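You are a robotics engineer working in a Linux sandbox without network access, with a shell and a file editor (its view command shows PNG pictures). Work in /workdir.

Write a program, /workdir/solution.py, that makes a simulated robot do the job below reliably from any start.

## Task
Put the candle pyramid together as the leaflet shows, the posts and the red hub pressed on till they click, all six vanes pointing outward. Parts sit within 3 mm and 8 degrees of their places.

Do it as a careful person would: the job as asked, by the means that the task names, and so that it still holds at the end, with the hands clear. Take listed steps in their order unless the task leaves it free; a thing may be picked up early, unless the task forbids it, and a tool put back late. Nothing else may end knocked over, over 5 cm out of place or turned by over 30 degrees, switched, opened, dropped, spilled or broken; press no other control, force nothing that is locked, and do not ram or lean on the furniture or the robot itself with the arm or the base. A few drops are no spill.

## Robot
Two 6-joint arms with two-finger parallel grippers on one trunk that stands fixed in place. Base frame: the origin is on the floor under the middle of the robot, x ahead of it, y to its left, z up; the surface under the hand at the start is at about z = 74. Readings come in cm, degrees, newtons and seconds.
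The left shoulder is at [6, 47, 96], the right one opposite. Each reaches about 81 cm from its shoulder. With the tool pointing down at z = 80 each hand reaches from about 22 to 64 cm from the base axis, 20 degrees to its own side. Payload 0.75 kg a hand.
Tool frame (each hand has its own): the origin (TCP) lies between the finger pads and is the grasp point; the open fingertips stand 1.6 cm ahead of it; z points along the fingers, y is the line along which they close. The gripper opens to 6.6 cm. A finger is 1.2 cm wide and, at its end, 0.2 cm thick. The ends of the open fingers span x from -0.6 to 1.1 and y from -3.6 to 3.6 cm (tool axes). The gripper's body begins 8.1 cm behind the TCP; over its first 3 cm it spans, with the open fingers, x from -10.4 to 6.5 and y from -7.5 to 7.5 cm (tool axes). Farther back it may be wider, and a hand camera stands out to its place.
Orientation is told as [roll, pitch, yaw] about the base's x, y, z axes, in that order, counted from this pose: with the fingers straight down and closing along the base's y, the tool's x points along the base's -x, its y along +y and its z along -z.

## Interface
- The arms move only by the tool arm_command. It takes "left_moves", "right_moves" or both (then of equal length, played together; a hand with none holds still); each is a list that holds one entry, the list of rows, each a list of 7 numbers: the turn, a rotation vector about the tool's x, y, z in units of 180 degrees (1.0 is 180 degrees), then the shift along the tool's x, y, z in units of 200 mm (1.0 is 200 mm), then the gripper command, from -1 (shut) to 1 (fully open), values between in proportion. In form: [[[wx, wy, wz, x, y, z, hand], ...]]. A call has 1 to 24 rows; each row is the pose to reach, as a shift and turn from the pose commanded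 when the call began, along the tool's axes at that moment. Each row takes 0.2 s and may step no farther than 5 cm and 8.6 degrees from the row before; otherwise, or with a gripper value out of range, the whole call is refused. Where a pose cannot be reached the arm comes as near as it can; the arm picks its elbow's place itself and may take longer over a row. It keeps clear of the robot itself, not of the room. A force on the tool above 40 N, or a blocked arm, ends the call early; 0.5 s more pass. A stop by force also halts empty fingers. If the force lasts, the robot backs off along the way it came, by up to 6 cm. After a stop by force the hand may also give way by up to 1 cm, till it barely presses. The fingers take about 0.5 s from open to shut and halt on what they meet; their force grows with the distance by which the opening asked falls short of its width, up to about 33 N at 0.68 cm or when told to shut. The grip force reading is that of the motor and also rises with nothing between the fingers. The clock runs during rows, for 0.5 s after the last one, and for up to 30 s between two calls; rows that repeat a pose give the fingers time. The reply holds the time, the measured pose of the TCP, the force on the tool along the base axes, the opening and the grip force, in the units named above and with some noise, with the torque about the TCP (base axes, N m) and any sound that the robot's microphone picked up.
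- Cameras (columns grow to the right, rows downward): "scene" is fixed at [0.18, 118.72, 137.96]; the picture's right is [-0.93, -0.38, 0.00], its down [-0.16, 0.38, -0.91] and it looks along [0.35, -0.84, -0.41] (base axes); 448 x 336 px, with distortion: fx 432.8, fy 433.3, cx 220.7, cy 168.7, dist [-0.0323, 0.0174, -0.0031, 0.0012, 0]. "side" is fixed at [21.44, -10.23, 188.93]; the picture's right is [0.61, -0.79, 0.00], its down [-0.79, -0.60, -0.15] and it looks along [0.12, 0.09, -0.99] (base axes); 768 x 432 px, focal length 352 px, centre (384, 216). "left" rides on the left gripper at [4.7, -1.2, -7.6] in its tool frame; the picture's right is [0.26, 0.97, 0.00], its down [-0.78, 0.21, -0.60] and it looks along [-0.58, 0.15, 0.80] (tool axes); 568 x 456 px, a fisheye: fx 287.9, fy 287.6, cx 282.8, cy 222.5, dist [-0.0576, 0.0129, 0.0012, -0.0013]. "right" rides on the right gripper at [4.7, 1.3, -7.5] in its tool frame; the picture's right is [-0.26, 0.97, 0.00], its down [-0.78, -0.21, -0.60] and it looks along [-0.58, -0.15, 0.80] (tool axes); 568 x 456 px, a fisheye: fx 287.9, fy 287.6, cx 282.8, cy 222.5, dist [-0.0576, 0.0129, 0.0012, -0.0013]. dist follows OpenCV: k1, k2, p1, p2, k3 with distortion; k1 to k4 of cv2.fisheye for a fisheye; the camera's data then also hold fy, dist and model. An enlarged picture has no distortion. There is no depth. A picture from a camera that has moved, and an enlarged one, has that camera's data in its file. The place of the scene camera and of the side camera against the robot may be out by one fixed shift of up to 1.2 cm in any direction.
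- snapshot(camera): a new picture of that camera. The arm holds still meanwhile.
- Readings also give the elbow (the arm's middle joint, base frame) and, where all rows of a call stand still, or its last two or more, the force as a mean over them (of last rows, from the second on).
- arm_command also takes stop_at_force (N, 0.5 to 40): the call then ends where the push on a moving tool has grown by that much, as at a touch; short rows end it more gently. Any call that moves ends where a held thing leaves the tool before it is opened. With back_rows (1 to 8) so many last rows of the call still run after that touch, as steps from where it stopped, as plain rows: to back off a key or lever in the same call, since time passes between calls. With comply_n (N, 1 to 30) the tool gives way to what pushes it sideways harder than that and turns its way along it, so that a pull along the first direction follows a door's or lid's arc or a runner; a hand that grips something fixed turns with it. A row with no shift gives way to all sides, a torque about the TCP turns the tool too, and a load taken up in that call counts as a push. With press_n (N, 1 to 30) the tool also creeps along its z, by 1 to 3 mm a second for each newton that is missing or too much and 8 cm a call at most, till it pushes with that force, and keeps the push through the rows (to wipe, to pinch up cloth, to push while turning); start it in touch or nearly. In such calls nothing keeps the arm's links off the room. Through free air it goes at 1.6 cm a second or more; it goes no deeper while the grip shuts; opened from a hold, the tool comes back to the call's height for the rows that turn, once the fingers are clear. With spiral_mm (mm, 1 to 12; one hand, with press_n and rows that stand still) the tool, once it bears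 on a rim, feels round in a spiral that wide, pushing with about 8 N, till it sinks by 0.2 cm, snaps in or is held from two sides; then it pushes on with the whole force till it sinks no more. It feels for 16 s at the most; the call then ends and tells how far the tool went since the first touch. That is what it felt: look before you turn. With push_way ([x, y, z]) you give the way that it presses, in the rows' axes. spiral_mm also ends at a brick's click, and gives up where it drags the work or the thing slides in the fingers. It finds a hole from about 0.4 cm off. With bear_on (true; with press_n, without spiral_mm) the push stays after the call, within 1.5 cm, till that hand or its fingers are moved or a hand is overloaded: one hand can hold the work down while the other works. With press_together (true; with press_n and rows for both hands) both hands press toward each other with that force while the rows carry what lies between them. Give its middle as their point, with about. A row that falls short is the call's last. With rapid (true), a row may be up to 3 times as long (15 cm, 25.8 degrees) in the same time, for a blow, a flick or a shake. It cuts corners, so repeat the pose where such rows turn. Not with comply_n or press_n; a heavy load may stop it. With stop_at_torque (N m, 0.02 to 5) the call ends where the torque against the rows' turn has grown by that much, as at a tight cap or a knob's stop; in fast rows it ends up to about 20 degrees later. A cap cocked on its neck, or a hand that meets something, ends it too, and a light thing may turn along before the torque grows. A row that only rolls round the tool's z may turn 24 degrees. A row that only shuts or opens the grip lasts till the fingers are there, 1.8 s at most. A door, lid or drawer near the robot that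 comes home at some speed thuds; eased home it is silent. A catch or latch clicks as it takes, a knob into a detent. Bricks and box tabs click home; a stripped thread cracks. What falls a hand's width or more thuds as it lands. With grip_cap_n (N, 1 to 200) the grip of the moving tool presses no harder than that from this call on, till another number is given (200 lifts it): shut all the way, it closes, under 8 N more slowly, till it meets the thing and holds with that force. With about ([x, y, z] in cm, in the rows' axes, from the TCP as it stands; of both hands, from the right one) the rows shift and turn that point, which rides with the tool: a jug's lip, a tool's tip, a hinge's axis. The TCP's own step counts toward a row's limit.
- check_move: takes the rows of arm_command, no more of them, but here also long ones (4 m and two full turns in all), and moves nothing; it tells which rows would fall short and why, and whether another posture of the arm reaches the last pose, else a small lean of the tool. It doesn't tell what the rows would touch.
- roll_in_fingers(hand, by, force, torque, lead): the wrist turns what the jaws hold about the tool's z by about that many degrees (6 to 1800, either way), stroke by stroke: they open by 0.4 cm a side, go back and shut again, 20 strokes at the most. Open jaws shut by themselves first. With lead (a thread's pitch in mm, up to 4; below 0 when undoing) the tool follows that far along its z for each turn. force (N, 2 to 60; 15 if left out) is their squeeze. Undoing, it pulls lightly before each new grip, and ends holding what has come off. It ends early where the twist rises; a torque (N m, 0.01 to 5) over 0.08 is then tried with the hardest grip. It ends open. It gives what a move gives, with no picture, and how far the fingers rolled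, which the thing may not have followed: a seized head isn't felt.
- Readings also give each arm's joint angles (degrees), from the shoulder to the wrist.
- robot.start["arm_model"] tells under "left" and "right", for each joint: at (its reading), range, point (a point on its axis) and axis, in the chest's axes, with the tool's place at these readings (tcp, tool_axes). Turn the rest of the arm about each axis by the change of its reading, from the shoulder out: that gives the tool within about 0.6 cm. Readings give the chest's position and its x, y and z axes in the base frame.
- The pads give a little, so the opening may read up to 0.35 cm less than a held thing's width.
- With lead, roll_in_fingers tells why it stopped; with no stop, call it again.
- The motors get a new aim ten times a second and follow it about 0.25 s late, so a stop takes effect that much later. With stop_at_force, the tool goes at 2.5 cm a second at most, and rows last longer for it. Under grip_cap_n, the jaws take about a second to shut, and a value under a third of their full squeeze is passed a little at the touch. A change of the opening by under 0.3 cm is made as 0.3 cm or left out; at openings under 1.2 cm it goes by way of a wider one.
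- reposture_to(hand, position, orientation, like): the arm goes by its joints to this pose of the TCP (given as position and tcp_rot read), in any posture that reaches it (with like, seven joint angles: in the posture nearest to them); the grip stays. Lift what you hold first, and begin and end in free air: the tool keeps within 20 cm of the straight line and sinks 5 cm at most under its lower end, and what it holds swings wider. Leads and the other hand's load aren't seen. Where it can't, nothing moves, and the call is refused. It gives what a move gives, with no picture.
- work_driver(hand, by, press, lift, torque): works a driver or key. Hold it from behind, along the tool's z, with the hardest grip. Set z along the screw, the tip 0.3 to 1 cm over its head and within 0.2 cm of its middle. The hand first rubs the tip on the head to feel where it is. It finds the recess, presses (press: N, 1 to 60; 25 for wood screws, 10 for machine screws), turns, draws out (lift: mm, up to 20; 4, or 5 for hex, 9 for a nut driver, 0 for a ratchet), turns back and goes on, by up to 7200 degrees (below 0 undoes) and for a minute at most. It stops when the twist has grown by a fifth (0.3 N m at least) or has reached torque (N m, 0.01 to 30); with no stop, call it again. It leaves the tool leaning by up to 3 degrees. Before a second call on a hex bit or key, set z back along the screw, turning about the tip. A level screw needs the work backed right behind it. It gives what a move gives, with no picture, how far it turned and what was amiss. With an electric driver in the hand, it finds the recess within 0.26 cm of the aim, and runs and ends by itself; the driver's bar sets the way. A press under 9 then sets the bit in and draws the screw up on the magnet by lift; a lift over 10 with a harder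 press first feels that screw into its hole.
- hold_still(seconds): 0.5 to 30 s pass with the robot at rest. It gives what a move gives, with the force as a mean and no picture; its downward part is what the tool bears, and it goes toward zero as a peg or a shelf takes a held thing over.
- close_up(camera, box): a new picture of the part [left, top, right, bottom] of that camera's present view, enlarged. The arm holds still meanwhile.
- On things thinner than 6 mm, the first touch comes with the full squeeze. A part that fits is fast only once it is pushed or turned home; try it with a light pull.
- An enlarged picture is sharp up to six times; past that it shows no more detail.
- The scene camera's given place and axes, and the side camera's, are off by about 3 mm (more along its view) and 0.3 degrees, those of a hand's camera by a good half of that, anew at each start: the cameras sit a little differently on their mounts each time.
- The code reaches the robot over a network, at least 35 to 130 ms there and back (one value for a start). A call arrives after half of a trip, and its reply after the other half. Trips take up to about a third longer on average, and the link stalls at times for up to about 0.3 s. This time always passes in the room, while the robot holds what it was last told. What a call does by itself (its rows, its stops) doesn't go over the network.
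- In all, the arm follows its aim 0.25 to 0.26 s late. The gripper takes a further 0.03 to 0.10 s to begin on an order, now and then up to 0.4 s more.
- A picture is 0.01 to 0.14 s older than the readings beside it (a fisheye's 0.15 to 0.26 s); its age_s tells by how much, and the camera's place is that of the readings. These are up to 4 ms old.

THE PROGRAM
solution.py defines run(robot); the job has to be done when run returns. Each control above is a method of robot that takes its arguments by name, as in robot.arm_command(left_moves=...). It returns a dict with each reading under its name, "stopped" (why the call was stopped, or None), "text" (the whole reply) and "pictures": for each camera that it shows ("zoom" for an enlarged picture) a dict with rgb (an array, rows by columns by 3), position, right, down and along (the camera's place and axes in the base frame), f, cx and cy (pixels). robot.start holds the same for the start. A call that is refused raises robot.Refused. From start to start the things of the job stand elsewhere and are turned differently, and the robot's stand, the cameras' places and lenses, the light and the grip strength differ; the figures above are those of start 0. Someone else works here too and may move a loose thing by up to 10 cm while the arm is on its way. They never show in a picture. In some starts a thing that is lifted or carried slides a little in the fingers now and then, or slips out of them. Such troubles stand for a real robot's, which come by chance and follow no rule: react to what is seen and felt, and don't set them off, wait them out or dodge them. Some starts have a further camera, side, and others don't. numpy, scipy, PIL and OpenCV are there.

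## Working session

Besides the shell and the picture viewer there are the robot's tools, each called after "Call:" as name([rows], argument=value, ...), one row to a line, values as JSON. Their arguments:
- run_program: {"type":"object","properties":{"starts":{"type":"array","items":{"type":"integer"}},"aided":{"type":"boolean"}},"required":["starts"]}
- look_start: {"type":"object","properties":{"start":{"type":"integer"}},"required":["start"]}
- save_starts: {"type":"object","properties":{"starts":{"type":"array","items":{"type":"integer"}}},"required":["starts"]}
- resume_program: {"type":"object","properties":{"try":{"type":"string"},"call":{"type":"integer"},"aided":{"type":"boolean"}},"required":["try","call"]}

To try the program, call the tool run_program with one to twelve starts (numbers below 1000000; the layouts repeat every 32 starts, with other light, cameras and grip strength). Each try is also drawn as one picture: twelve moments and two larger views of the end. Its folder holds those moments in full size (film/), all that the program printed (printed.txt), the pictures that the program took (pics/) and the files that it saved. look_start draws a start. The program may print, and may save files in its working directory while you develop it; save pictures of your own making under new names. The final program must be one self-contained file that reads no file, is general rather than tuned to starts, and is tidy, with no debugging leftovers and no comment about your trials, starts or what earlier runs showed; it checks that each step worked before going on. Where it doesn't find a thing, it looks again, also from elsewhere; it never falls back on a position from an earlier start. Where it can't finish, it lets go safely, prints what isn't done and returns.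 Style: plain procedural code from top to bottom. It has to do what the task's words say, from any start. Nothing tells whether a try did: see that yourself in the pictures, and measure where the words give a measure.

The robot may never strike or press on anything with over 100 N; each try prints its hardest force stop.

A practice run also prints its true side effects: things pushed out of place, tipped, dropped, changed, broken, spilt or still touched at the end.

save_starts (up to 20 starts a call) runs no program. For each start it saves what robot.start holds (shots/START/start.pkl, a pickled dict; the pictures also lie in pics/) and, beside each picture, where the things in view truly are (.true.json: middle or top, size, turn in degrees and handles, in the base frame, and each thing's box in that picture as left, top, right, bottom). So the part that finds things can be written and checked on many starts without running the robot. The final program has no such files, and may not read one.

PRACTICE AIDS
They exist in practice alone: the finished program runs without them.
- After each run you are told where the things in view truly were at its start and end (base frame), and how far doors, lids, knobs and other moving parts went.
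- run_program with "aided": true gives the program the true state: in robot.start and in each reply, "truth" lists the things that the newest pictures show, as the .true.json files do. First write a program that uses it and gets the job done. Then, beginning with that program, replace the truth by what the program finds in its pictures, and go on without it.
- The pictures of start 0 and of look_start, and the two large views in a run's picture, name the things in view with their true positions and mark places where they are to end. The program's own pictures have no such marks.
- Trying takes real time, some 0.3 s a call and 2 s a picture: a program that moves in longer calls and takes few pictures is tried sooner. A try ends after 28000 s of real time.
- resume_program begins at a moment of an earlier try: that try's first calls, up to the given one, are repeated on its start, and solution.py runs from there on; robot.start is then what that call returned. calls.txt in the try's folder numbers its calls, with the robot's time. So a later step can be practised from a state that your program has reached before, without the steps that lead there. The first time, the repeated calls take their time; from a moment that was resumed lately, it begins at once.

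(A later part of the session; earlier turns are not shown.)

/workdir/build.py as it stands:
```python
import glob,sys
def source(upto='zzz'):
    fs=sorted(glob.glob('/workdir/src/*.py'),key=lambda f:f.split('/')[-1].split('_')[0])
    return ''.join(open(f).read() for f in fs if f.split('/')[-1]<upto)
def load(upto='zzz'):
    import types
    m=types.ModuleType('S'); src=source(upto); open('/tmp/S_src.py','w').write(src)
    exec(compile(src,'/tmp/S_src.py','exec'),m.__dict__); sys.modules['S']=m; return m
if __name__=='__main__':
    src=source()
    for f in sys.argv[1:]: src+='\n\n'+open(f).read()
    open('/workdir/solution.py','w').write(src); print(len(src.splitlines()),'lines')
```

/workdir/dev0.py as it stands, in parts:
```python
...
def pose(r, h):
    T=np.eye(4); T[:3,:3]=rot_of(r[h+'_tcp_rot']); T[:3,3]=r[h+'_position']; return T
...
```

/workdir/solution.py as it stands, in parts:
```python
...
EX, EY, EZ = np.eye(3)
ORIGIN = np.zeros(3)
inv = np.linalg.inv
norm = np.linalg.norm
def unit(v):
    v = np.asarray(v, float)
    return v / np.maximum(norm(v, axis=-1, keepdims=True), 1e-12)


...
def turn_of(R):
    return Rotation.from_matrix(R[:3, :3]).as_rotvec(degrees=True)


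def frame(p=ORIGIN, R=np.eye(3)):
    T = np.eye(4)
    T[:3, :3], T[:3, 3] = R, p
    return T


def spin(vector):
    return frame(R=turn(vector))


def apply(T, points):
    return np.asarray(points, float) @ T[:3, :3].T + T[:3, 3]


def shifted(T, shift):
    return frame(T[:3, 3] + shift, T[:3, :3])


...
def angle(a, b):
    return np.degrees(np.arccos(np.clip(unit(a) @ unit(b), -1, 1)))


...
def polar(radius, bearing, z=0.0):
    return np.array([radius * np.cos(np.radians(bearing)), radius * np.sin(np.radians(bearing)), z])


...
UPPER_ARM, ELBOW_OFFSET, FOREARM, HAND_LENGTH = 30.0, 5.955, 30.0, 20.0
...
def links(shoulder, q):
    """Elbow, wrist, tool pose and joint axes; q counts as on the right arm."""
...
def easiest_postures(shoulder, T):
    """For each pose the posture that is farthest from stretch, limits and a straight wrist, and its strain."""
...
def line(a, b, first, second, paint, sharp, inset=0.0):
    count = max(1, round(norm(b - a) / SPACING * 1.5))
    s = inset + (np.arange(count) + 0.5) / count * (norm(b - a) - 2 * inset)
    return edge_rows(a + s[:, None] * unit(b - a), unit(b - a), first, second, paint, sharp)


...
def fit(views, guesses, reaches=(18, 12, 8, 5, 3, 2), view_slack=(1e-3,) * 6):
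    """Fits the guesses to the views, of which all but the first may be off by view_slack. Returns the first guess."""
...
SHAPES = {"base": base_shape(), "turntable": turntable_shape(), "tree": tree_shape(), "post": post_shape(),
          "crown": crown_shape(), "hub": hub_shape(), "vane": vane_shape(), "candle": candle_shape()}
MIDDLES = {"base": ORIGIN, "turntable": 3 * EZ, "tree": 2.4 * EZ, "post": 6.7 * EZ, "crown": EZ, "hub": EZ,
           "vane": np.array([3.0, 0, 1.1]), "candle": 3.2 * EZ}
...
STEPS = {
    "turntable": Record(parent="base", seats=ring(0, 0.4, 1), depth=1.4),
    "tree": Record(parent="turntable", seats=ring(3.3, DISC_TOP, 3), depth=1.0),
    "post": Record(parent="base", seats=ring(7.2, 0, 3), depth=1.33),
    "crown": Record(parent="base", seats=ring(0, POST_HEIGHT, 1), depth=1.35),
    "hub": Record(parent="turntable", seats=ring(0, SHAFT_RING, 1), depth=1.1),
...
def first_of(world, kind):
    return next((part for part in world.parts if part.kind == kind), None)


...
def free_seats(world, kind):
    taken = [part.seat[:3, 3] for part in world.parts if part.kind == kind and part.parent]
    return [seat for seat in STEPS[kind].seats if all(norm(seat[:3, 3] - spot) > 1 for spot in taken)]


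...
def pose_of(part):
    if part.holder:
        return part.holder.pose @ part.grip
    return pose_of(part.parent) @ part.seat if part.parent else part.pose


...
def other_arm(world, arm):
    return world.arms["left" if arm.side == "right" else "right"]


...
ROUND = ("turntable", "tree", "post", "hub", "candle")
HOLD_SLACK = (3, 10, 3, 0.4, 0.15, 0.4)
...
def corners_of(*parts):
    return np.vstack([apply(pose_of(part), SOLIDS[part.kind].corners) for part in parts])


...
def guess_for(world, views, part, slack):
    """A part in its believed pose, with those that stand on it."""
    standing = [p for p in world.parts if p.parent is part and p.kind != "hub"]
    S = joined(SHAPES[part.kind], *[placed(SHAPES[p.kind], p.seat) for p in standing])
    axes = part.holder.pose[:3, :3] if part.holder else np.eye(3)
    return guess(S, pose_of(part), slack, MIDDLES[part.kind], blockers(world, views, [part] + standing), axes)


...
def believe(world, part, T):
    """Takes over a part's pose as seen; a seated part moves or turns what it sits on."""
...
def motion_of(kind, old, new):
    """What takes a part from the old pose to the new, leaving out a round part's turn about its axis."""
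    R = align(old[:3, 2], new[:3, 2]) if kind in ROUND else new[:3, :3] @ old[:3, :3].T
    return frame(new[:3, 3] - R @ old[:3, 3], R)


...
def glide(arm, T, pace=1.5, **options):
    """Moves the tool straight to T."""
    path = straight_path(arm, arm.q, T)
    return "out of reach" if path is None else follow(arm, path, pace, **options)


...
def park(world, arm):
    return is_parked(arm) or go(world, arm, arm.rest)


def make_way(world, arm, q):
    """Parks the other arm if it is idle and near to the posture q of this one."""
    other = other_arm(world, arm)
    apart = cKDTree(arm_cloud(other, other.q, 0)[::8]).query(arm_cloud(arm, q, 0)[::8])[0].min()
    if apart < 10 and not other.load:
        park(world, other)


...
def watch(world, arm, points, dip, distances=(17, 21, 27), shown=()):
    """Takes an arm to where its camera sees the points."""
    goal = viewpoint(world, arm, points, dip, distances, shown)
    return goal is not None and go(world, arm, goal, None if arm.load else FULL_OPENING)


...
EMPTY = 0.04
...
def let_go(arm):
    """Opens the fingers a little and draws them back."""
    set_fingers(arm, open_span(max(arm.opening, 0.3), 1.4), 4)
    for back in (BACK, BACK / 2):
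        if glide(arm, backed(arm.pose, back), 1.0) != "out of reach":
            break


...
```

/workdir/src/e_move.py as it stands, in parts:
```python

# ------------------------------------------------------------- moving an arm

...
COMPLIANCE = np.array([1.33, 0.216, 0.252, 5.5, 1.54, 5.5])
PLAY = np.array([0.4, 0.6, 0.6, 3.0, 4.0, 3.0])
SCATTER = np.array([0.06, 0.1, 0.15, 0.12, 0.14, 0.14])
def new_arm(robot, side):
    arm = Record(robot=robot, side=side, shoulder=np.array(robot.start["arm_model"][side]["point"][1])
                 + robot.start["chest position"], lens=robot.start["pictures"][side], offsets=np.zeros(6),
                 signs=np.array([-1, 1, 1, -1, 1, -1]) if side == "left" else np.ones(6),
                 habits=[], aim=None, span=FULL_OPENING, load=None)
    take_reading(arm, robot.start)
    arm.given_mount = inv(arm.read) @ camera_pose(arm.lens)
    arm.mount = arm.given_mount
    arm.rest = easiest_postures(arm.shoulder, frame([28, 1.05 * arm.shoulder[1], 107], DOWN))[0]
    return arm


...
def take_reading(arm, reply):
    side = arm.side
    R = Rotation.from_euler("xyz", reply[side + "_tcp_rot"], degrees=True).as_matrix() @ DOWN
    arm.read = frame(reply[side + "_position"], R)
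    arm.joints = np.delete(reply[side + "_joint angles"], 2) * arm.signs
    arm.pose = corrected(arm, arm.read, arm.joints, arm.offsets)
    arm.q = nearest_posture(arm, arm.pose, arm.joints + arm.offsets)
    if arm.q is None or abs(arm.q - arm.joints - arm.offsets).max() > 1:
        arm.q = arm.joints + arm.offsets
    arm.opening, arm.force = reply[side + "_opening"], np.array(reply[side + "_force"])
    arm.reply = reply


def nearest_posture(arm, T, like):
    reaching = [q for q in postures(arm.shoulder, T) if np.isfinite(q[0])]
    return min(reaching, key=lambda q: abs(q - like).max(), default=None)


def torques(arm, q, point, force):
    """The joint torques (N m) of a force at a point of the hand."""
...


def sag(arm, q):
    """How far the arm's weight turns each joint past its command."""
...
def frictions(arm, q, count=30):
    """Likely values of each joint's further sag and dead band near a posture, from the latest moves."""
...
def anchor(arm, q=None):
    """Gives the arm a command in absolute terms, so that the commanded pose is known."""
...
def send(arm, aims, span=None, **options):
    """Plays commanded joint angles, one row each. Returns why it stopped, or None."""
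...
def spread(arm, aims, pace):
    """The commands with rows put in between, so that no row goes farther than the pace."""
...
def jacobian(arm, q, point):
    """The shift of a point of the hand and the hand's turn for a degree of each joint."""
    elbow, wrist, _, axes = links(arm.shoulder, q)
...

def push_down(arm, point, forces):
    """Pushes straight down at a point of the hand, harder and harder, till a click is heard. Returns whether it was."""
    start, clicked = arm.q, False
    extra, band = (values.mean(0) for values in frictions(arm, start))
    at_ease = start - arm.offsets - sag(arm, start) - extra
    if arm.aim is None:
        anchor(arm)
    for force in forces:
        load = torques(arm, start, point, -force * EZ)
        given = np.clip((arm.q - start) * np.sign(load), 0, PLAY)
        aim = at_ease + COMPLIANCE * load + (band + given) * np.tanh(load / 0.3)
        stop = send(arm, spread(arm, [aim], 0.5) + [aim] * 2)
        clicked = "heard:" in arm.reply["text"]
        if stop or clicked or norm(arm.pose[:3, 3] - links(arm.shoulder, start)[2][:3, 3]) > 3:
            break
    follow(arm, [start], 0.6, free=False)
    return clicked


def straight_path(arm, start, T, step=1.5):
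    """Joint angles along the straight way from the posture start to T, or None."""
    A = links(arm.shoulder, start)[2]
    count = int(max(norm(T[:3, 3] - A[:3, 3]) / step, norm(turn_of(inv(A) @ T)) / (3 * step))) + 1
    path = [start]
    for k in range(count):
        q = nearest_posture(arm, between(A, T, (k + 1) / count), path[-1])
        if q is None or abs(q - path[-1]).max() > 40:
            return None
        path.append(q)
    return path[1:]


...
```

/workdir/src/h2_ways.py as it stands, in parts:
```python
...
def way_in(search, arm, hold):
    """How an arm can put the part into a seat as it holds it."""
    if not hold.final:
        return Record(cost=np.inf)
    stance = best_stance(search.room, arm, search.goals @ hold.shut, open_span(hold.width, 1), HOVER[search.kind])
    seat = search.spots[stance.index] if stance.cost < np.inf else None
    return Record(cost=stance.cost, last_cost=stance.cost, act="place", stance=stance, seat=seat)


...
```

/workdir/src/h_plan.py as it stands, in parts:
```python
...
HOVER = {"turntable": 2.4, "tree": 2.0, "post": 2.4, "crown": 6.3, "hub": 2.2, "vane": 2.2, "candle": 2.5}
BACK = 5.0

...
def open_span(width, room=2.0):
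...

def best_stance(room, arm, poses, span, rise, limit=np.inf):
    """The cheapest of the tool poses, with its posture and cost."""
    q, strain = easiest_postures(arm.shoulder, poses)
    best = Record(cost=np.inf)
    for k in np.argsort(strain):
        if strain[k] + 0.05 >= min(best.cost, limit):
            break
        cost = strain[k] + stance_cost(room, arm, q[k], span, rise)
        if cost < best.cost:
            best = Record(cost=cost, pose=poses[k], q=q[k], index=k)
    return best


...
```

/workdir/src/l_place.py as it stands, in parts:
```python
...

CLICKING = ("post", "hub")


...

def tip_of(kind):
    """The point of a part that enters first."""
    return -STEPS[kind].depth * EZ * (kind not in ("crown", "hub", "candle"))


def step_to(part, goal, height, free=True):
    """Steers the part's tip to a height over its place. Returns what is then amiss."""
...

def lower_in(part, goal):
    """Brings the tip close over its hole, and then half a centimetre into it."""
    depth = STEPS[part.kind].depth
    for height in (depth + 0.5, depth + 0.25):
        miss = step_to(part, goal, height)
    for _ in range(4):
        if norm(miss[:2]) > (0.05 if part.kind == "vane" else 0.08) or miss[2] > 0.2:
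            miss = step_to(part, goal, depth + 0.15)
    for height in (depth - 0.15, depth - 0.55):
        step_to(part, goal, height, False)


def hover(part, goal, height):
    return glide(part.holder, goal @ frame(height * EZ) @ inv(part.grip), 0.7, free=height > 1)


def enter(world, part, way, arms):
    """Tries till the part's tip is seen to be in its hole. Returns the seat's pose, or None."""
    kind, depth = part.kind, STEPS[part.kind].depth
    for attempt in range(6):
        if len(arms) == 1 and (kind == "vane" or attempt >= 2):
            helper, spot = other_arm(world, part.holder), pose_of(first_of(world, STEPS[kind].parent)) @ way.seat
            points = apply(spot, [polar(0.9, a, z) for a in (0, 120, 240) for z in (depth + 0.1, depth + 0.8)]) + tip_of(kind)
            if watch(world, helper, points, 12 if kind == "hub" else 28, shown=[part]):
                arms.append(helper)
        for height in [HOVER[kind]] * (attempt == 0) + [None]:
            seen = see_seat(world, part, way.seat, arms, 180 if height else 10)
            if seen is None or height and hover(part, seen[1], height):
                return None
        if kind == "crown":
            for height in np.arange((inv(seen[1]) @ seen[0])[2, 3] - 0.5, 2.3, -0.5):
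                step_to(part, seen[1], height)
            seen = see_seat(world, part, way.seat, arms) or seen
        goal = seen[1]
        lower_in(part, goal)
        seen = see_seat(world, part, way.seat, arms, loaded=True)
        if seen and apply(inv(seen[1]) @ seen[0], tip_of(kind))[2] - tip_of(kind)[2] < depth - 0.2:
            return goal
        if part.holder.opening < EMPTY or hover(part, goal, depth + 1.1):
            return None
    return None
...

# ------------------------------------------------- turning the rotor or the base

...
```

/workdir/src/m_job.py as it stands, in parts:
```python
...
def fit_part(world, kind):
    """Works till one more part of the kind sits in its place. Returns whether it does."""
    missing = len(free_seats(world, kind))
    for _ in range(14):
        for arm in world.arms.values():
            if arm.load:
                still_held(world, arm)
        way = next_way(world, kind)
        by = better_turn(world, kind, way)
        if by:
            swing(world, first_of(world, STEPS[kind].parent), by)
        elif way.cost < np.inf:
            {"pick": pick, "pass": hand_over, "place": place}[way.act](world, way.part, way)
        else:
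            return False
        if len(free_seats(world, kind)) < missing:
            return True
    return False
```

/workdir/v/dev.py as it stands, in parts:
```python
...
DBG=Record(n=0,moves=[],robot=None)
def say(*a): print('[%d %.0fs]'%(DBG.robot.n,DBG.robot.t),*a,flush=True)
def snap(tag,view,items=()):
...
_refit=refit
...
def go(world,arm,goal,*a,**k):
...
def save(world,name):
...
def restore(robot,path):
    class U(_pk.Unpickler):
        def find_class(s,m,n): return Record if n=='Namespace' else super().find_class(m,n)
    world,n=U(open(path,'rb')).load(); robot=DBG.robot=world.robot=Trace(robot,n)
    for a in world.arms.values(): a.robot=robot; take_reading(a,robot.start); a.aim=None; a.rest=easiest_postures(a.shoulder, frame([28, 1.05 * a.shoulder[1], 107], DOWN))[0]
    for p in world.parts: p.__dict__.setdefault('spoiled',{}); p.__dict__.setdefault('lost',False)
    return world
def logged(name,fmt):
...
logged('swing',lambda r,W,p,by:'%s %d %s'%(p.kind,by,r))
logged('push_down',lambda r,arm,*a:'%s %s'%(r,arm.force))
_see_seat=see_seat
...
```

View /workdir/v/a.png

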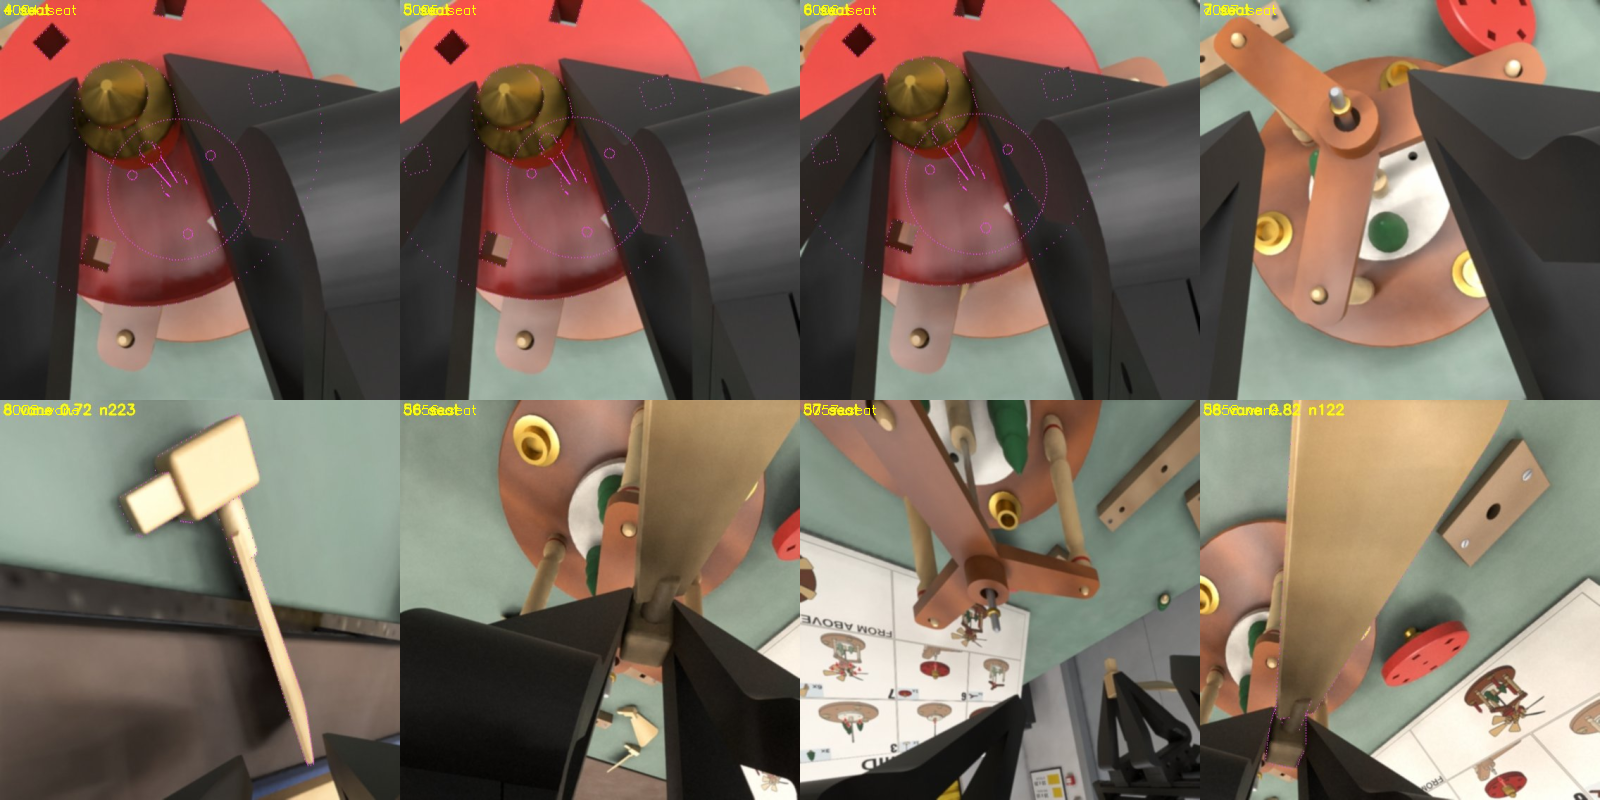

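```bash
cd /workdir && grep -n "plan hub" -A 30 runs/022_start0/printed.txt | cut -c1-230; grep -n "heard" -B2 -A2 runs/022_start0/printed.txt | head -24 | cut -c1-230; sed -n 255,266p runs/026_start0/calls.txt | cut -c1-200; ls runs/026_start0/pics | head -20
```

```text
129:[234 348s] plan hub 0.80+0.16+0.42 z [-0.   -0.71 -0.71] [ 0.67  0.21 -0.71] G [0.71 0.   2.92] 0.1s
130-[236 353s] pre 0.8 [-0.08 -0.05 -0.11]
131-[238 355s] pre2 0.83 [ 0.   -0.    0.01]
132-[239 356s] at [0.1  0.08 0.07] [0.1  0.08 0.07]
133-[242 360s] held open 2.05 score 0.84 153 turn [0.37 0.03 0.33] shift [ 0.02 -0.   -0.05]
134-[245 370s] high parent 0.00 [0. 0. 0.] [0. 0. 0.] | part 0.76 [ 0.   -0.13 -0.  ] [-0.06  0.01 -0.06] | REL [0.09 0.02 3.84] [-0.18  0.05  0.04] open 2.05
135-[247 372s] hover parent 0.00 [0. 0. 0.] [0. 0. 0.] | part 0.77 [-0.03  0.03  0.01] [-0.02  0.02 -0.03] | REL [-0.01 -0.18  2.03] [-0.3   0.02 -0.06] open 2.05
136-[253 379s] (15 -16| 73) (-11  5| 57) (-9  7| 12) (-7  5| 14) (-7  7| 15) (-3 -13|-72) [3.2, 2.96, 1.66]
137-[254 379s] in parent 0.00 [0. 0. 0.] [0. 0. 0.] | part 0.79 [-0.04  0.01 -0.04] [-0.01 -0.05  0.04] | REL [-0.07 -0.1   0.34] [-0.58  0.28 -0.66] open 2.05
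138-[255 381s] press 0.3 None [-0.    0.13  0.16] [0.34, 0.43, 4.81]
139-[256 381s] pressed parent 0.00 [0. 0. 0.] [0. 0. 0.] | part 0.78 [ 0.03 -0.12 -0.03] [ 0.03  0.03 -0.01] | REL [0.03 0.13 0.19] [ 0.63 -0.1  -0.25] open 2.05
140-[257 383s] press 0.8 None [0.15 0.29 0.15] [1.76, 2.2, 8.26]
141-[258 383s] pressed parent 0.00 [0. 0. 0.] [0. 0. 0.] | part 0.79 [ 0.1  -1.88  0.02] [ 0.03 -0.03 -0.03] | REL [0.09 0.2  0.17] [-0.44  0.13 -0.4 ] open 2.05
142-[259 385s] press 1.3 None [0.27 0.49 0.17] [3.37, 3.97, 10.69]
143-[260 385s] pressed parent 0.12 [0.05 0.   0.  ] [ 0.    0.17 -0.01] | part 0.80 [ 0.07 -3.19  0.14] [ 0.06  0.   -0.  ] | REL [0.28 0.22 0.18] [-1.16  0.43 -0.57] open 2.05
144-   [261] arm_command STOP=None ['heard: pop']
145-[261 389s] press 1.8 None [0.3  0.6  0.15] [1.71, 2.82, 11.97]
146-[262 389s] pressed parent 1.00 [ 0.   -0.01 -0.  ] [ 0.04  0.01 -0.01] | part 0.80 [-0.06 -3.99  0.42] [0.08 0.01 0.  ] | REL [0.23 0.43 0.17] [-1.46  0.35 -1.32] open 2.05
147-[263 392s] press 2.4 None [0.29 0.58 0.14] [2.51, 3.79, 14.5]
148-[264 392s] pressed parent 1.00 [ 0.01 -0.03 -0.  ] [ 0.04  0.01 -0.03] | part 0.75 [-0.45 -3.95  0.6 ] [ 0.07 -0.02 -0.03] | REL [0.19 0.39 0.18] [-1.28  0.24 -1.6 ] open 2.05
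149-[268 400s] after 0.81 [-0.15 -0.11  0.28] [ 0.79 -0.46 -0.32]
150-[268 400s] saved c5
64-[120 177s] press 1.3 None [ 0.85 -0.5   0.13] [3.42, -3.06, 11.64]
65-[121 177s] pressed parent 0.64 [ 0.    0.29 -0.01] [ 0.05 -0.02  0.04] | part 0.56 [-0.81  2.08  0.43] [-0.09 -0.   -0.01] | REL [ 0.6  -0.22  0.17] [ 0.24  0.06 -0.17] open 1.33
66:   [122] arm_command STOP=None ['heard: snap']
67-[122 179s] press 1.8 None [ 1.15 -0.57  0.09] [2.44, -0.87, 14.89]
68-[123 179s] pressed parent 0.64 [0.1  0.13 0.07] [ 0.05 -0.03  0.05] | part 0.52 [-0.59  4.12  0.33] [-0.14  0.    0.08] | REL [ 0.65 -0.21  0.11] [ 0.72  1.9  -0.57] open 1.36
--
87-[161 240s] press 1.8 None [ 0.19 -0.86  0.03] [-3.11, 1.42, 12.43]
88-[162 240s] pressed parent 0.82 [ 0.17 -0.24  0.33] [ 0.02 -0.02 -0.03] | part 0.64 [ 0.06  4.18 -0.07] [-0.04  0.01  0.1 ] | REL [ 0.07 -0.12  0.06] [ 2.34  0.33 -0.19] open 1.12
89:   [163] arm_command STOP=None ['heard: snap']
90-[163 243s] press 2.4 None [ 0.16 -1.13 -0.09] [-2.51, 1.24, 15.3]
91-[164 243s] pressed parent 0.86 [ 0.13  0.3  -0.53] [ 0.15 -0.1  -0.02] | part 0.56 [-0.12  5.87  0.7 ] [ 0.06 -0.03  0.25] | REL [-0.   -0.01 -0.13] [ 3.18 -0.91  0.7 ] open 1.08
--
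142-[259 385s] press 1.3 None [0.27 0.49 0.17] [3.37, 3.97, 10.69]
143-[260 385s] pressed parent 0.12 [0.05 0.   0.  ] [ 0.    0.17 -0.01] | part 0.80 [ 0.07 -3.19  0.14] [ 0.06  0.   -0.  ] | REL [0.28 0.22 0.18] [-1.16  0.43 -0.57] open 2.05
144:   [261] arm_command STOP=None ['heard: pop']
145-[261 389s] press 1.8 None [0.3  0.6  0.15] [1.71, 2.82, 11.97]
146-[262 389s] pressed parent 1.00 [ 0.   -0.01 -0.  ] [ 0.04  0.01 -0.01] | part 0.80 [-0.06 -3.99  0.42] [0.08 0.01 0.  ] | REL [0.23 0.43 0.17] [-1.46  0.35 -1.32] open 2.05
255 381.2 s arm_command
256 381.3 s close_up
257 382.9 s arm_command
258 384.1 s arm_command
259 385.4 s arm_command
260 386.8 s arm_command
261 388.6 s arm_command
262 390.6 s arm_command
263 393.8 s arm_command
264 395.4 s arm_command
265 398.3 s arm_command
266 398.4 s close_up
269_zoom.json
269_zoom.png
272_zoom.json
272_zoom.png
274_zoom.json
274_zoom.png
279_zoom.json
279_zoom.png
285_zoom.json
285_zoom.png
287_zoom.json
287_zoom.png
294_zoom.json
294_zoom.png
304_zoom.json
304_zoom.png
310_zoom.json
310_zoom.png
312_zoom.json
312_zoom.png
```

```bash
cd /workdir && python3 - <<'EOF'
s=open('src/e_move.py').read()
old=s[s.index('def push_down'):s.index('def straight_path')]
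new='''def push_down(arm, start, point, force, aside=ORIGIN):
    """Pushes down at a point of the hand that rested at the posture start, with a command shifted aside."""
    if arm.aim is None:
        anchor(arm)
    extra, band = (values.mean(0) for values in frictions(arm, start))
    load = torques(arm, start, point, -force * EZ)
    given = np.clip((arm.q - start) * np.sign(load), 0, PLAY)
    aim = start - arm.offsets - sag(arm, start) - extra + COMPLIANCE * load + (band + given) * np.tanh(load / 0.3)
    aim[:3] += np.linalg.solve(jacobian(arm, start, point)[:3, :3], aside)
    return send(arm, spread(arm, [aim], 0.5) + [aim] * 2)


'''
s=s.replace(old,new).replace("PLAY = np.array([0.4, 0.6, 0.6, 3.0, 4.0, 3.0])","PLAY = np.array([0.0, 0.0, 0.0, 3.0, 4.0, 3.0])")
s=s.replace('''    arm.reply = reply
''','''    if reply is not arm.reply:
        heard = " ".join(line for line in reply.get("text", "").splitlines() if line.startswith("heard"))
        arm.clicks += heard.count("snap") - heard.count("pop")
    arm.reply = reply
''').replace("habits=[], aim=None,","habits=[], aim=None, reply=None, clicks=0,")
open('src/e_move.py','w').write(s)

s=open('src/h_plan.py').read()
s=s.replace('''def best_stance(room, arm, poses, span, rise, limit=np.inf):
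    """The cheapest of the tool poses, with its posture and cost."""
    q, strain = easiest_postures(arm.shoulder, poses)
''','''def push_cost(arm, poses):
    """What it costs that a push with a leaning tool twists the soft wrist."""
    lean, out = HAND_LENGTH * poses[:, :2, 2], unit(poses[:, :2, 3] - arm.shoulder[:2])
    return 0.07 * abs((lean * out).sum(1)) + 0.25 * abs((lean * out[:, ::-1] * [1, -1]).sum(1))


def best_stance(room, arm, poses, span, rise, limit=np.inf, pushing=False):
    """The cheapest of the tool poses, with its posture and cost."""
    q, strain = easiest_postures(arm.shoulder, poses)
    strain = strain + pushing * push_cost(arm, poses)
''')
s=s.replace("BACK = 5.0",'CLICKING = ("post", "hub")\nBACK = 5.0')
open('src/h_plan.py','w').write(s)
s=open('src/h2_ways.py').read()
s=s.replace("open_span(hold.width, 1), HOVER[search.kind])","open_span(hold.width, 1), HOVER[search.kind],\n                         pushing=search.kind in CLICKING)")
open('src/h2_ways.py','w').write(s)

s=open('src/l_place.py').read()
old=s[s.index('CLICKING ='):s.index('def tip_of')]
new='''def landmark(world, kind):
    """What shows where a seat is. The shaft is too thin for that, but it stands in the middle of the base."""
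    return first_of(world, "base" if kind == "hub" else STEPS[kind].parent)


def seat_pose(world, kind, seat, mark_pose=None):
    T = pose_of(first_of(world, STEPS[kind].parent)) @ seat
    return T if mark_pose is None else mark_pose @ inv(pose_of(landmark(world, kind))) @ T


def look_at_seat(world, arm, part):
    return look(arm, np.vstack([corners_of(landmark(world, part.kind)),
                                apply(pose_of(part), [ORIGIN, 1.5 * MIDDLES[part.kind]])]), 20)


def see_seat(world, part, seat, arms, widest):
    """Sees a held part and its seat together. Returns the pose that it is to take as its hand reckons, or None."""
    mark, slack = landmark(world, part.kind), (0.8, 0.8, 6, 0.5, 0.5, 0.4)
    views = [look_at_seat(world, arm, part) for arm in arms]
    found = refit(world, views[-1:], mark, slack, 2.0, widest * (mark.kind != "base"))
    if not found.sure:
        mark.lost = True
        return None
    believe(world, mark, found.pose)
    below, above = guess_for(world, views, mark, slack), guess_for(world, views, part, HOLD_SLACK)
    fit(views, [below, above], view_slack=(1, 1, 1, 0.3, 0.3, 0.3))
    if above.score < 0.2:
        return None
    part.grip = inv(part.holder.pose) @ above.pose
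    return motion_of(part.kind, above.pose, seat_pose(world, part.kind, seat, below.pose)) @ above.pose


def see_amiss(world, part, seat, arm):
    """Sees how a part lies in its seat; under load the hand is not where it reads. Returns it and the seat, or None."""
    views, mark = [look_at_seat(world, arm, part)], landmark(world, part.kind)
    below = refit(world, views, mark, (3, 3, 6, 1, 1, 1), 2.0)
    above = refit(world, views, part, HOLD_SLACK if part.holder is arm else (5, 5, 5, 0.6, 0.6, 0.6), 1.2)
    if not below.sure or not above.sure:
        return None
    return above.pose, motion_of(part.kind, above.pose, seat_pose(world, part.kind, seat, below.pose)) @ above.pose


'''
s=s.replace(old,new)
old=s[s.index('def lower_in'):s.index('# -------------------------------------------------')] if False else s[s.index('def lower_in'):s.index('# ------------------------------------------------- turning')]
new='''def lower_in(part, goal):
    """Brings the tip close over its hole, and then half a centimetre into it."""
    depth = STEPS[part.kind].depth
    for height in (depth + 0.5, depth + 0.25):
        miss = step_to(part, goal, height)
    for _ in range(4):
        if norm(miss[:2]) > (0.05 if part.kind in ("vane", "hub") else 0.08) or miss[2] > 0.2:
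            miss = step_to(part, goal, depth + 0.15)
    step_to(part, goal, depth - 0.15, False)
    if 0.05 < step_to(part, goal, depth - 0.55, False)[2] < 0.45:
        step_to(part, goal, depth - 0.8, False)


def hover(part, goal, height, free=True):
    return glide(part.holder, goal @ frame(height * EZ) @ inv(part.grip), 0.7, free=free)


def call_helper(world, part, seat, arms):
    """Takes the other hand's camera to where it sees the part go in."""
    helper, depth = other_arm(world, part.holder), STEPS[part.kind].depth
    around_tip = [polar(0.9, a, z) for a in (0, 120, 240) for z in (depth + 0.1, depth + 0.8)] + tip_of(part.kind)
    if watch(world, helper, apply(seat_pose(world, part.kind, seat), around_tip), 15 if part.kind == "hub" else 28, shown=[part]):
        arms.append(helper)


def enter(world, part, seat, arms):
    """Tries till the part's tip is seen to be in its hole. Returns the pose that it is to take, or None."""
    kind, depth = part.kind, STEPS[part.kind].depth
    for attempt in range(6):
        if len(arms) == 1 and (kind in ("hub", "vane") or attempt == 2):
            call_helper(world, part, seat, arms)
        goal = see_seat(world, part, seat, arms, 180 if attempt == 0 else 10)
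        if goal is not None and attempt == 0:
            goal = None if hover(part, goal, HOVER[kind]) else see_seat(world, part, seat, arms, 0)
        if goal is not None and kind == "crown":
            for height in np.arange(pose_of(part)[2, 3] - goal[2, 3] - 0.5, 2.3, -0.5):
                step_to(part, goal, height)
            goal = see_seat(world, part, seat, arms, 0)
        if goal is None:
            return None
        lower_in(part, goal)
        seen = see_amiss(world, part, seat, arms[-1])
        if seen and (apply(seen[0], tip_of(kind)) - apply(seen[1], tip_of(kind)))[2] < depth - 0.35:
            return goal
        if part.holder.opening < EMPTY or hover(part, goal, depth + 1.1, False):
            return None
    return None


def press_home(world, part, seat, watcher):
    """Pushes harder and harder till it clicks, keeping the push straight by sight. Returns whether it clicked."""
    arm, aside = part.holder, np.zeros(3)
    start, clicks = arm.q, arm.clicks
    held = (inv(pose_of(part)) @ arm.pose)[2, 3] * EZ
    point = apply(pose_of(part), held)
    for force in (2, 5, 8, 11, 14, 17, 20, 23, 26, 29):
        if push_down(arm, start, point, force, aside) or arm.clicks != clicks:
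            break
        seen = see_amiss(world, part, seat, watcher)
        off = (apply(seen[0], held) - apply(seen[1], held)) * [1, 1, 0] if seen else ORIGIN
        if norm(off) > 0.8 or norm(apply(pose_of(part), held) - point) > 2.5:
            break
        aside -= 1.2 * off
    clicked = arm.clicks > clicks
    push_down(arm, np.r_[arm.q[:3], start[3:]], point, 0)
    return clicked


def place(world, part, way):
    """Puts the held part in, presses it home, lets go and checks how it sits."""
    arm, kind = part.holder, part.kind
    make_way(world, arm, way.stance.q)
    above = (nearest_posture(arm, shifted(way.stance.pose, (HOVER[kind] + more) * EZ), way.stance.q) for more in (1.3, 0))
    if not go(world, arm, next(q for q in above if q is not None)):
        return False
    arms = [arm]
    goal = enter(world, part, way.seat, arms)
    if goal is None:
        if arm.pose[2, 3] < way.stance.pose[2, 3] + HOVER[kind]:
            glide(arm, shifted(arm.pose, HOVER[kind] * EZ), 0.7, free=False)
        return False
    for height in (0.25, 0.05) if kind in CLICKING else (0.2, -0.05, -0.25):
        step_to(part, goal, height, False)
    home = kind not in CLICKING or any(press_home(world, part, way.seat, arms[-1]) for _ in range(2))
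    part.seat = way.seat @ spin(turn_of(inv(seat_pose(world, kind, way.seat)) @ goal)[2] * (kind in ROUND) * EZ)
    part.parent, part.holder, arm.load = first_of(world, STEPS[kind].parent), None, None
    let_go(arm)
    return sits_well(world, part, arms[-1], 0.3 if home else 0.1)


def sits_well(world, part, arm, highest):
    """Looks at a part that was put in. One that is not home counts as loose again."""
    seen = see_amiss(world, part, part.seat, arm)
    if seen:
        off = inv(seen[1]) @ seen[0]
        if norm(off[:2, 3]) < 0.45 and off[2, 3] < highest and angle(off[:3, 2], EZ) < 7:
            return True
    part.pose, part.parent, part.lost = seen[0] if seen else pose_of(part), None, not seen
    return False


'''
s=s.replace(old,new)
open('src/l_place.py','w').write(s)

s=open('v/dev.py').read()
s=s[:s.index("logged('push_down'")]
s+='''
def quiet(name,report):
    f=globals()[name]
    def g(world,part,seat,*a,**k):
        global look,refit
        vs=[]; fs=[]; lk,rf=look,refit
        def look(*a,**k): vs.append(lk(*a,**k)); return vs[-1]
        def refit(*a,**k): fs.append(_refit(*a,**k)); return fs[-1]
        try: r=f(world,part,seat,*a,**k)
        finally: look,refit=lk,rf
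        for v in vs: snap(name[4:],v,[(x.shape,x.pose) for x in fs]+([(SHAPES[part.kind],pose_of(part))] if len(fs)==1 else []))
        pair=None if r is None else report(part,r); t=tip_of(part.kind); sc=' '.join('%.2f/%d'%(x.score,x.count) for x in fs)
        if pair: say('  d%d'%DBG.n,name[4:],part.kind,sc,(100*(apply(pair[0],t)-apply(pair[1],t))).round(),turn_of(pair[0]@inv(pair[1])).round(1))
        else: say('  d%d'%DBG.n,name[4:],'NOT SEEN',part.kind,sc)
        return r
    globals()[name]=g
quiet('see_seat',lambda p,r:(pose_of(p),r)); quiet('see_amiss',lambda p,r:r)
_push=push_down
def push_down(arm,start,point,force,aside=ORIGIN):
    r=_push(arm,start,point,force,aside); say('    push',force,(100*aside[:2]).round(),'read',(100*(arm.pose-links(arm.shoulder,start)[2])[:3,3]).round(),(arm.q-start).round(1),np.round(arm.reply.get(arm.side+'_mean force',arm.force),1)); return r
'''
s=s.replace("    for a in world.arms.values(): a.robot=robot; take_reading","    for a in world.arms.values(): a.robot=robot; a.__dict__.setdefault('clicks',0); a.reply=robot.start; take_reading")
open('v/dev.py','w').write(s)
EOF
cat > v/run13.py <<'EOF'
def run(robot):
    W=restore(robot,'/workdir/runs/022_start0/c2.pkl')
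    for kind in ('post','crown','hub','vane','candle'):
        while free_seats(W,kind):
            if not fit_part(W,kind): say('FAILED',kind); return
            save(W,'%s%d'%(kind,len(free_seats(W,kind))))
        if kind=='hub': return
    for a in W.arms.values(): park(W,a)
EOF
sed -i 's/for _ in range(14):/for _ in range(9):/' src/m_job.py; python3 build.py v/dev.py v/run13.py; python3 -m pyflakes solution.py 2>&1 | head -5
```

```text
1954 lines
python3.13: No module named pyflakes
```

Call:
resume_program(try="022_start0", call=97)

```text
start 0: the program ran to its end; ended at 407 s after 188 calls; force stops 0; side effects: none; picture: runs/027_start0/film.png
truly, at the start (base frame, cm): pyramid base middle [46.3, 4.2, 75.9], turned -7.0 degrees; turntable middle [55.0, 23.2, 84.2], turned -90.0 degrees; fir tree middle [29.5, 32.2, 77.4], turned 118.0 degrees; candle middle [33.5, -26.3, 77.7], turned -90.0 degrees; fir tree middle [40.9, 40.5, 77.4], turned -98.0 degrees; candle middle [33.5, -31.8, 77.7], turned -90.0 degrees; fir tree middle [40.3, 27.7, 77.4], turned 133.0 degrees; candle middle [33.5, -37.3, 77.7], turned -90.0 degrees; three-armed crown middle [55.0, 39.9, 75.3], turned -38.0 degrees; vane middle [49.1, -29.4, 75.4], turned -108.0 degrees; vane middle [44.6, -16.3, 75.1], turned 153.0 degrees; vane middle [49.0, -40.6, 75.1], turned -92.0 degrees; vane middle [37.3, -45.5, 75.1], turned -57.0 degrees; vane middle [65.6, -26.7, 75.1], turned -35.0 degrees; vane middle [69.6, -38.9, 75.1], turned -92.0 degrees; post middle [36.0, 41.7, 82.4], turned -90.0 degrees
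truly, at the end (base frame, cm): pyramid base middle [46.8, 3.8, 75.9], turned -9.0 degrees; turntable middle [46.9, 3.8, 85.2], turned -107.0 degrees; fir tree middle [44.7, 6.2, 80.8], turned 30.0 degrees; candle middle [33.5, -26.3, 77.7], turned -90.0 degrees; fir tree middle [48.7, 47.5, 75.2], turned -32.0 degrees; candle middle [33.5, -31.8, 77.7], turned -90.0 degrees; fir tree middle [45.9, 0.7, 80.8], turned 48.0 degrees; candle middle [33.5, -37.3, 77.7], turned -90.0 degrees; three-armed crown middle [45.8, 2.5, 91.2], turned -129.0 degrees; vane middle [49.1, -29.4, 75.4], turned -108.0 degrees; vane middle [44.6, -16.3, 75.1], turned 153.0 degrees; vane middle [49.0, -40.6, 75.1], turned -92.0 degrees; vane middle [37.3, -45.5, 75.1], turned -57.0 degrees; vane middle [65.6, -26.7, 75.1], turned -35.0 degrees; vane middle [69.6, -38.9, 75.1], turned -92.0 degrees; post middle [53.9, 2.7, 83.3], turned -127.0 degrees
s
[212 315s]   d34 seat crown 0.59/192 [-41.   2. 800.] [ 0.4  0.1 -1.7]
[214 317s]   d35 seat crown 0.54/199 [ 16.   2. 608.] [0.2 0.4 0.2]
[222 326s]   d36 seat crown 0.61/181 [  9.  -5. 262.] [-0.4 -0.   1. ]
   [226] arm_command STOP=None ['heard: pop']
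[227 332s]   d37 amiss crown 0.66/186 0.68/181 [  9. -12. 143.] [-0.8 -0.3  1.1]
   [228] arm_command STOP=None ['heard: snap']
[229 334s]   d38 seat crown 0.62/180 [ 14.   5. 256.] [ 0.  -0.4  0.1]
[230 334s]   d39 seat crown 0.61/182 [ 14.   6. 258.] [-0.  -0.4  0.1]
[236 341s]   d40 amiss crown 0.65/173 0.71/175 [-4.  0. 35.] [ 0.5  0.2 -0.2]
[242 350s]   d41 amiss crown 0.62/269 0.69/252 [-1. -0.  2.] [-0.4 -0.1 -0.2]
[242 350s] place crown True cost 0.2 last 0.2 place tilt 0 open [3.47, 6.6] (70s)
[242 350s] saved crown0
[244 354s]   d42 fit hub l 0.82 n314 turn [-0.1  0.   2.5] shift [ 0.07 -0.22 -0.01] 0.1s
[246 356s]   d43 fit hub l 0.78 n531 turn [ 0.1 -0.1  0.1] shift [0.01 0.01 0.01] 0.1s
[252 366s] pick hub True cost 2.3 last 0.7 pick left tilt 25 w2.2 at [ 29. -16.] open [2.05, 6.6] (23s)
[253 366s]   d44 fit hub l 0.77 n208 turn [-0.5 -0.  -3.7] shift [-0.04 -0.12  0.01] 0.1s
[258 375s]   d46 seat hub 0.70/437 [ 27.  11. 330.] [ 0.2 -0.1 -0. ]
[261 378s]   d48 seat hub 0.70/431 [-30. -33. 244.] [0.1 0.2 0. ]
[270 388s]   d49 amiss hub 0.70/404 0.67/286 [-1. 15. 47.] [-0.  0. -0.]
[273 393s]     push 2 [0. 0.] read [-2. -3. -9.] [-0.  -0.2  0.7 -0.  -0.9 -0. ] [ 0.9 -0.5  9.6]
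[274 393s]   d50 amiss hub 0.71/386 0.69/288 [5. 1. 6.] [0.2 0.2 0. ]
[275 395s]     push 5 [-7. -0.] read [-6.  2. -9.] [-0.  -0.3  0.8 -0.1 -0.8 -0. ] [ 4.8 -4.9 12.7]
[276 395s]   d51 amiss hub 0.71/384 0.69/288 [2. 7. 6.] [0.3 0.2 0. ]
[277 396s]     push 8 [-10.  -7.] read [-18.  12.  -9.] [-0.  -0.4  0.8 -0.1 -0.3  0. ] [ 0.4  0.2 13.5]
[278 396s]   d52 amiss hub 0.73/383 0.69/287 [-8. 21.  5.] [-0.  -0.2  0. ]
[279 398s]     push 11 [  0. -32.] read [-19.  10.  -9.] [-0.  -0.2  0.4 -0.2  0.2  0. ] [-2.2  3.  15.6]
[280 398s]   d53 amiss hub 0.73/383 0.69/287 [-9. 22.  3.] [-0. -0.  0.]
   [281] arm_command STOP=None ['heard: snap']
[281 400s]     push 14 [ 11. -58.] read [ -9.  -0. -22.] [ 0.   0.5 -0.7 -0.3  1.1  0.1] [-2.7  4.  17.6]
[282 403s]     push 0 [0. 0.] read [-13.   7. -11.] [ 0.  -0.   0.2 -0.2  0.3  0.1] [ 1.2 -1.4 -0.8]
[285 407s]   d54 amiss hub 0.71/371 0.74/311 [-1.  7. -6.] [ 0.4 -0.   0. ]
[285 407s] place hub True cost 0.7 last 0.7 place tilt 25 open [3.44, 6.6] (85s)
[285 407s] saved hub0
```

```bash
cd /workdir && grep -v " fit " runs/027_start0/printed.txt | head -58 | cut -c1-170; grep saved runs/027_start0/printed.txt
```

```text
[108 163s] pick post True cost 3.5 last 2.0 pick left tilt 25 w1.8 at [36. 42.] open [1.64, 6.6] (23s)
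[111 169s]   d4 seat post 0.79/464 [-13. -24. 389.] [ 0.1 -0.1  0. ]
[113 172s]   d5 seat post 0.77/463 [ 16.  29. 178.] [ 0.4  0.3 -0. ]
[120 179s]   d6 amiss post 0.79/438 0.65/198 [-2.  1. 76.] [0.3 0.2 0. ]
[123 184s]     push 2 [0. 0.] read [-15.  17. -16.] [-0.  -0.1  0.3  0.2  0.3  0.4] [-0.1  0.3  4.6]
[124 184s]   d7 amiss post 0.79/461 0.62/199 [-2. -2. 14.] [-1.  -0.6 -0. ]
[125 186s]     push 5 [ 21. -30.] read [-16.  17. -17.] [-0.1  0.2 -0.2  0.6  0.9  0.3] [-7.8  6.6  6.1]
[126 186s]   d8 amiss post 0.78/466 0.62/199 [ 0. -1. 12.] [-1.  -0.7 -0. ]
[127 187s]     push 8 [ 43. -60.] read [-23.  -3. -21.] [-0.6  0.6 -1.1  1.9  1.4 -0. ] [-7.7  5.5 10.3]
[128 187s]   d9 amiss post 0.78/464 0.62/200 [3. 0. 9.] [-0.2 -1.2 -0. ]
   [129] arm_command STOP=None ['heard: snap']
[129 189s]     push 11 [ 77. -67.] read [ 17.  15. -34.] [-0.7  1.5 -2.8  3.6  2.4  0. ] [-4.6  2.1 13.2]
[130 192s]     push 0 [0. 0.] read [ 12.  49. -45.] [0.3 0.1 0.4 0.4 0.3 0.2] [ 3.8 -2.1 -2.8]
[133 197s]   d10 amiss post 0.73/523 0.61/222 [-4.  1. -1.] [0.2 0.3 0. ]
[133 197s] place post True cost 2.2 last 2.2 place tilt 24 open [3.04, 6.6] (60s)
[133 197s] saved post2
[140 213s] pick post True cost 0.0 last 0.0 pick left tilt 0 w1.6 at [36. 36.] open [1.36, 6.6] (24s)
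[143 218s]   d14 seat post 0.67/143 [-87. -23. 399.] [ 0.1 -0.1 -0. ]
[145 220s]   d15 seat post 0.66/146 [ 19.  15. 233.] [ 0.1  0.  -0. ]
[154 230s]   d16 amiss post 0.71/132 0.52/150 [ 24. -26.  66.] [-0.9 -0.4 -0. ]
[157 234s]     push 2 [0. 0.] read [-3.  3. -1.] [-0.  -0.   0.   0.   0.1 -0.1] [-1.  1.  4.]
[158 234s]   d17 amiss post 0.73/130 0.51/152 [ 15. -19.   8.] [-0.9 -0.3 -0. ]
[159 236s]     push 5 [-12.   2.] read [-10.  11.  -2.] [ 0.   0.   0.  -0.   0.4 -0.1] [-1.6  1.6  7.5]
[160 236s]   d18 amiss post 0.70/128 0.53/153 [ 18. -14.  25.] [-1.7 -1.4  0. ]
[161 238s]     push 8 [ -2. -19.] read [-9. 11. -3.] [ 0.  -0.   0.1 -0.1  0.2 -0. ] [ 0.4 -0.1 10.4]
[162 238s]   d19 amiss post 0.70/128 0.54/153 [ 18. -15.  23.] [-1.9 -1.5  0. ]
   [163] arm_command STOP=None ['heard: snap']
[163 239s]     push 11 [ 10. -41.] read [ -1.  -2. -15.] [-0.   0.5 -0.6 -0.   0.6  0. ] [-3.5  3.5 13.9]
[164 242s]     push 0 [0. 0.] read [-17.  15.   1.] [ 0.  -0.  -0.  -0.   0.7  0.1] [-2.1  2.4 -0.4]
[167 246s]   d20 amiss post 0.65/291 0.53/208 [ 19. -13.  -2.] [-0.5 -0.7  0. ]
[167 246s] place post True cost 0.1 last 0.1 place tilt 0 open [2.76, 6.6] (63s)
[167 246s] saved post1
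[175 261s] pick post True cost 1.5 last 1.5 pick left tilt 14 w1.6 at [36. 31.] open [1.36, 6.6] (18s)
[178 266s]   d24 seat post 0.69/322 [-33.   9. 355.] [-0.2  2.7 -0. ]
[180 268s]   d25 seat post 0.67/285 [-15.  -4. 212.] [ 0.2 -0.2 -0. ]
[187 276s]   d26 amiss post 0.67/243 0.55/158 [-0. -3. 68.] [-0.4 -0.2  0. ]
[190 280s]     push 2 [0. 0.] read [ -1.   4. -23.] [ 0.   0.   0.4  0.1 -0.4 -0.2] [ 5.6 -8.2  5.8]
[191 280s]   d27 amiss post 0.67/221 0.57/158 [-1.  5.  9.] [-0.5 -0.5  0. ]
[192 282s]     push 5 [ 13. -16.] read [-16.   6. -24.] [ 0.   0.3 -0.2 -0.5  0.5 -0.4] [-3.4  6.7  5.8]
[193 282s]   d28 amiss post 0.67/214 0.54/156 [ 0.  2. 11.] [-0.8 -1.4  0. ]
[194 284s]     push 8 [ 44. -38.] read [ -3.  -2. -27.] [ 0.3  1.  -1.6 -1.3  1.4 -0. ] [-4.2  7.9  9.7]
[195 284s]   d29 amiss post 0.66/216 0.57/155 [ 0. -0.  7.] [-0.5 -0.8  0. ]
   [196] arm_command STOP=None ['heard: snap']
[196 286s]     push 11 [ 63. -48.] read [-17.  -3. -40.] [ 0.5  1.5 -2.6 -2.4  2.6  0. ] [-3.   6.8 13. ]
[197 288s]     push 0 [0. 0.] read [-43.   9. -21.] [-0.2 -0.1  0.4 -0.5  0.5 -0.1] [-4.8  7.2 -4.2]
[200 293s]   d30 amiss post 0.70/378 0.65/221 [24. -1. -5.] [-0.  -0.7  0. ]
[200 293s] place post True cost 1.4 last 1.4 place tilt 13 open [2.76, 6.6] (58s)
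[200 293s] saved post0
[209 310s] pick crown True cost 0.8 last 0.2 pick left tilt 0 w2.4 at [53. 41.] open [2.08, 6.6] (19s)
[212 315s]   d34 seat crown 0.59/192 [-41.   2. 800.] [ 0.4  0.1 -1.7]
[214 317s]   d35 seat crown 0.54/199 [ 16.   2. 608.] [0.2 0.4 0.2]
[222 326s]   d36 seat crown 0.61/181 [  9.  -5. 262.] [-0.4 -0.   1. ]
   [226] arm_command STOP=None ['heard: pop']
[227 332s]   d37 amiss crown 0.66/186 0.68/181 [  9. -12. 143.] [-0.8 -0.3  1.1]
   [228] arm_command STOP=None ['heard: snap']
[229 334s]   d38 seat crown 0.62/180 [ 14.   5. 256.] [ 0.  -0.4  0.1]
[230 334s]   d39 seat crown 0.61/182 [ 14.   6. 258.] [-0.  -0.4  0.1]
[236 341s]   d40 amiss crown 0.65/173 0.71/175 [-4.  0. 35.] [ 0.5  0.2 -0.2]
[133 197s] saved post2
[167 246s] saved post1
[200 293s] saved post0
[242 350s] saved crown0
[285 407s] saved hub0
```

```bash
cd /workdir && python3 - <<'EOF'
s=open('src/l_place.py').read()
old=s[s.index('def press_home'):s.index('def place(')]
new='''def press_home(world, part, arm, seat, watcher):
    """Pushes harder and harder till it clicks. Returns whether it did.

    The hub is kept in the middle by sight: a shaft that leans on the crown would lever the posts out."""
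    start, clicks, aside, point = arm.q, arm.clicks, np.zeros(3), arm.pose[:3, 3]
    foot = np.r_[pose_of(part)[:2, 3], point[2]]
    for force in range(5, 30, 3):
        if push_down(arm, start, foot, force, aside) or arm.clicks != clicks or norm(arm.pose[:3, 3] - point) > 2.5:
            break
        seen = part.kind == "hub" and see_amiss(world, part, seat, watcher)
        if seen:
            aside = np.clip(aside - (seen[0] - seen[1])[:3, 3] * [1, 1, 0], -1.2, 1.2)
    clicked = arm.clicks > clicks
    push_down(arm, np.r_[arm.q[:3], start[3:]], foot, 0)
    return clicked


'''
s=s.replace(old,new).replace("press_home(world, part, way.seat, arms[-1])","press_home(world, part, arm, way.seat, arms[-1])")
open('src/l_place.py','w').write(s)
EOF
cat > v/run13.py <<'EOF'
def run(robot):
    W=restore(robot,'/workdir/runs/027_start0/hub0.pkl')
    for kind in ('vane','candle'):
        while free_seats(W,kind):
            if not fit_part(W,kind): say('FAILED',kind); return
            save(W,'%s%d'%(kind,len(free_seats(W,kind))))
    for a in W.arms.values(): park(W,a)
EOF
python3 build.py v/dev.py v/run13.py
```

```text
1951 lines
```

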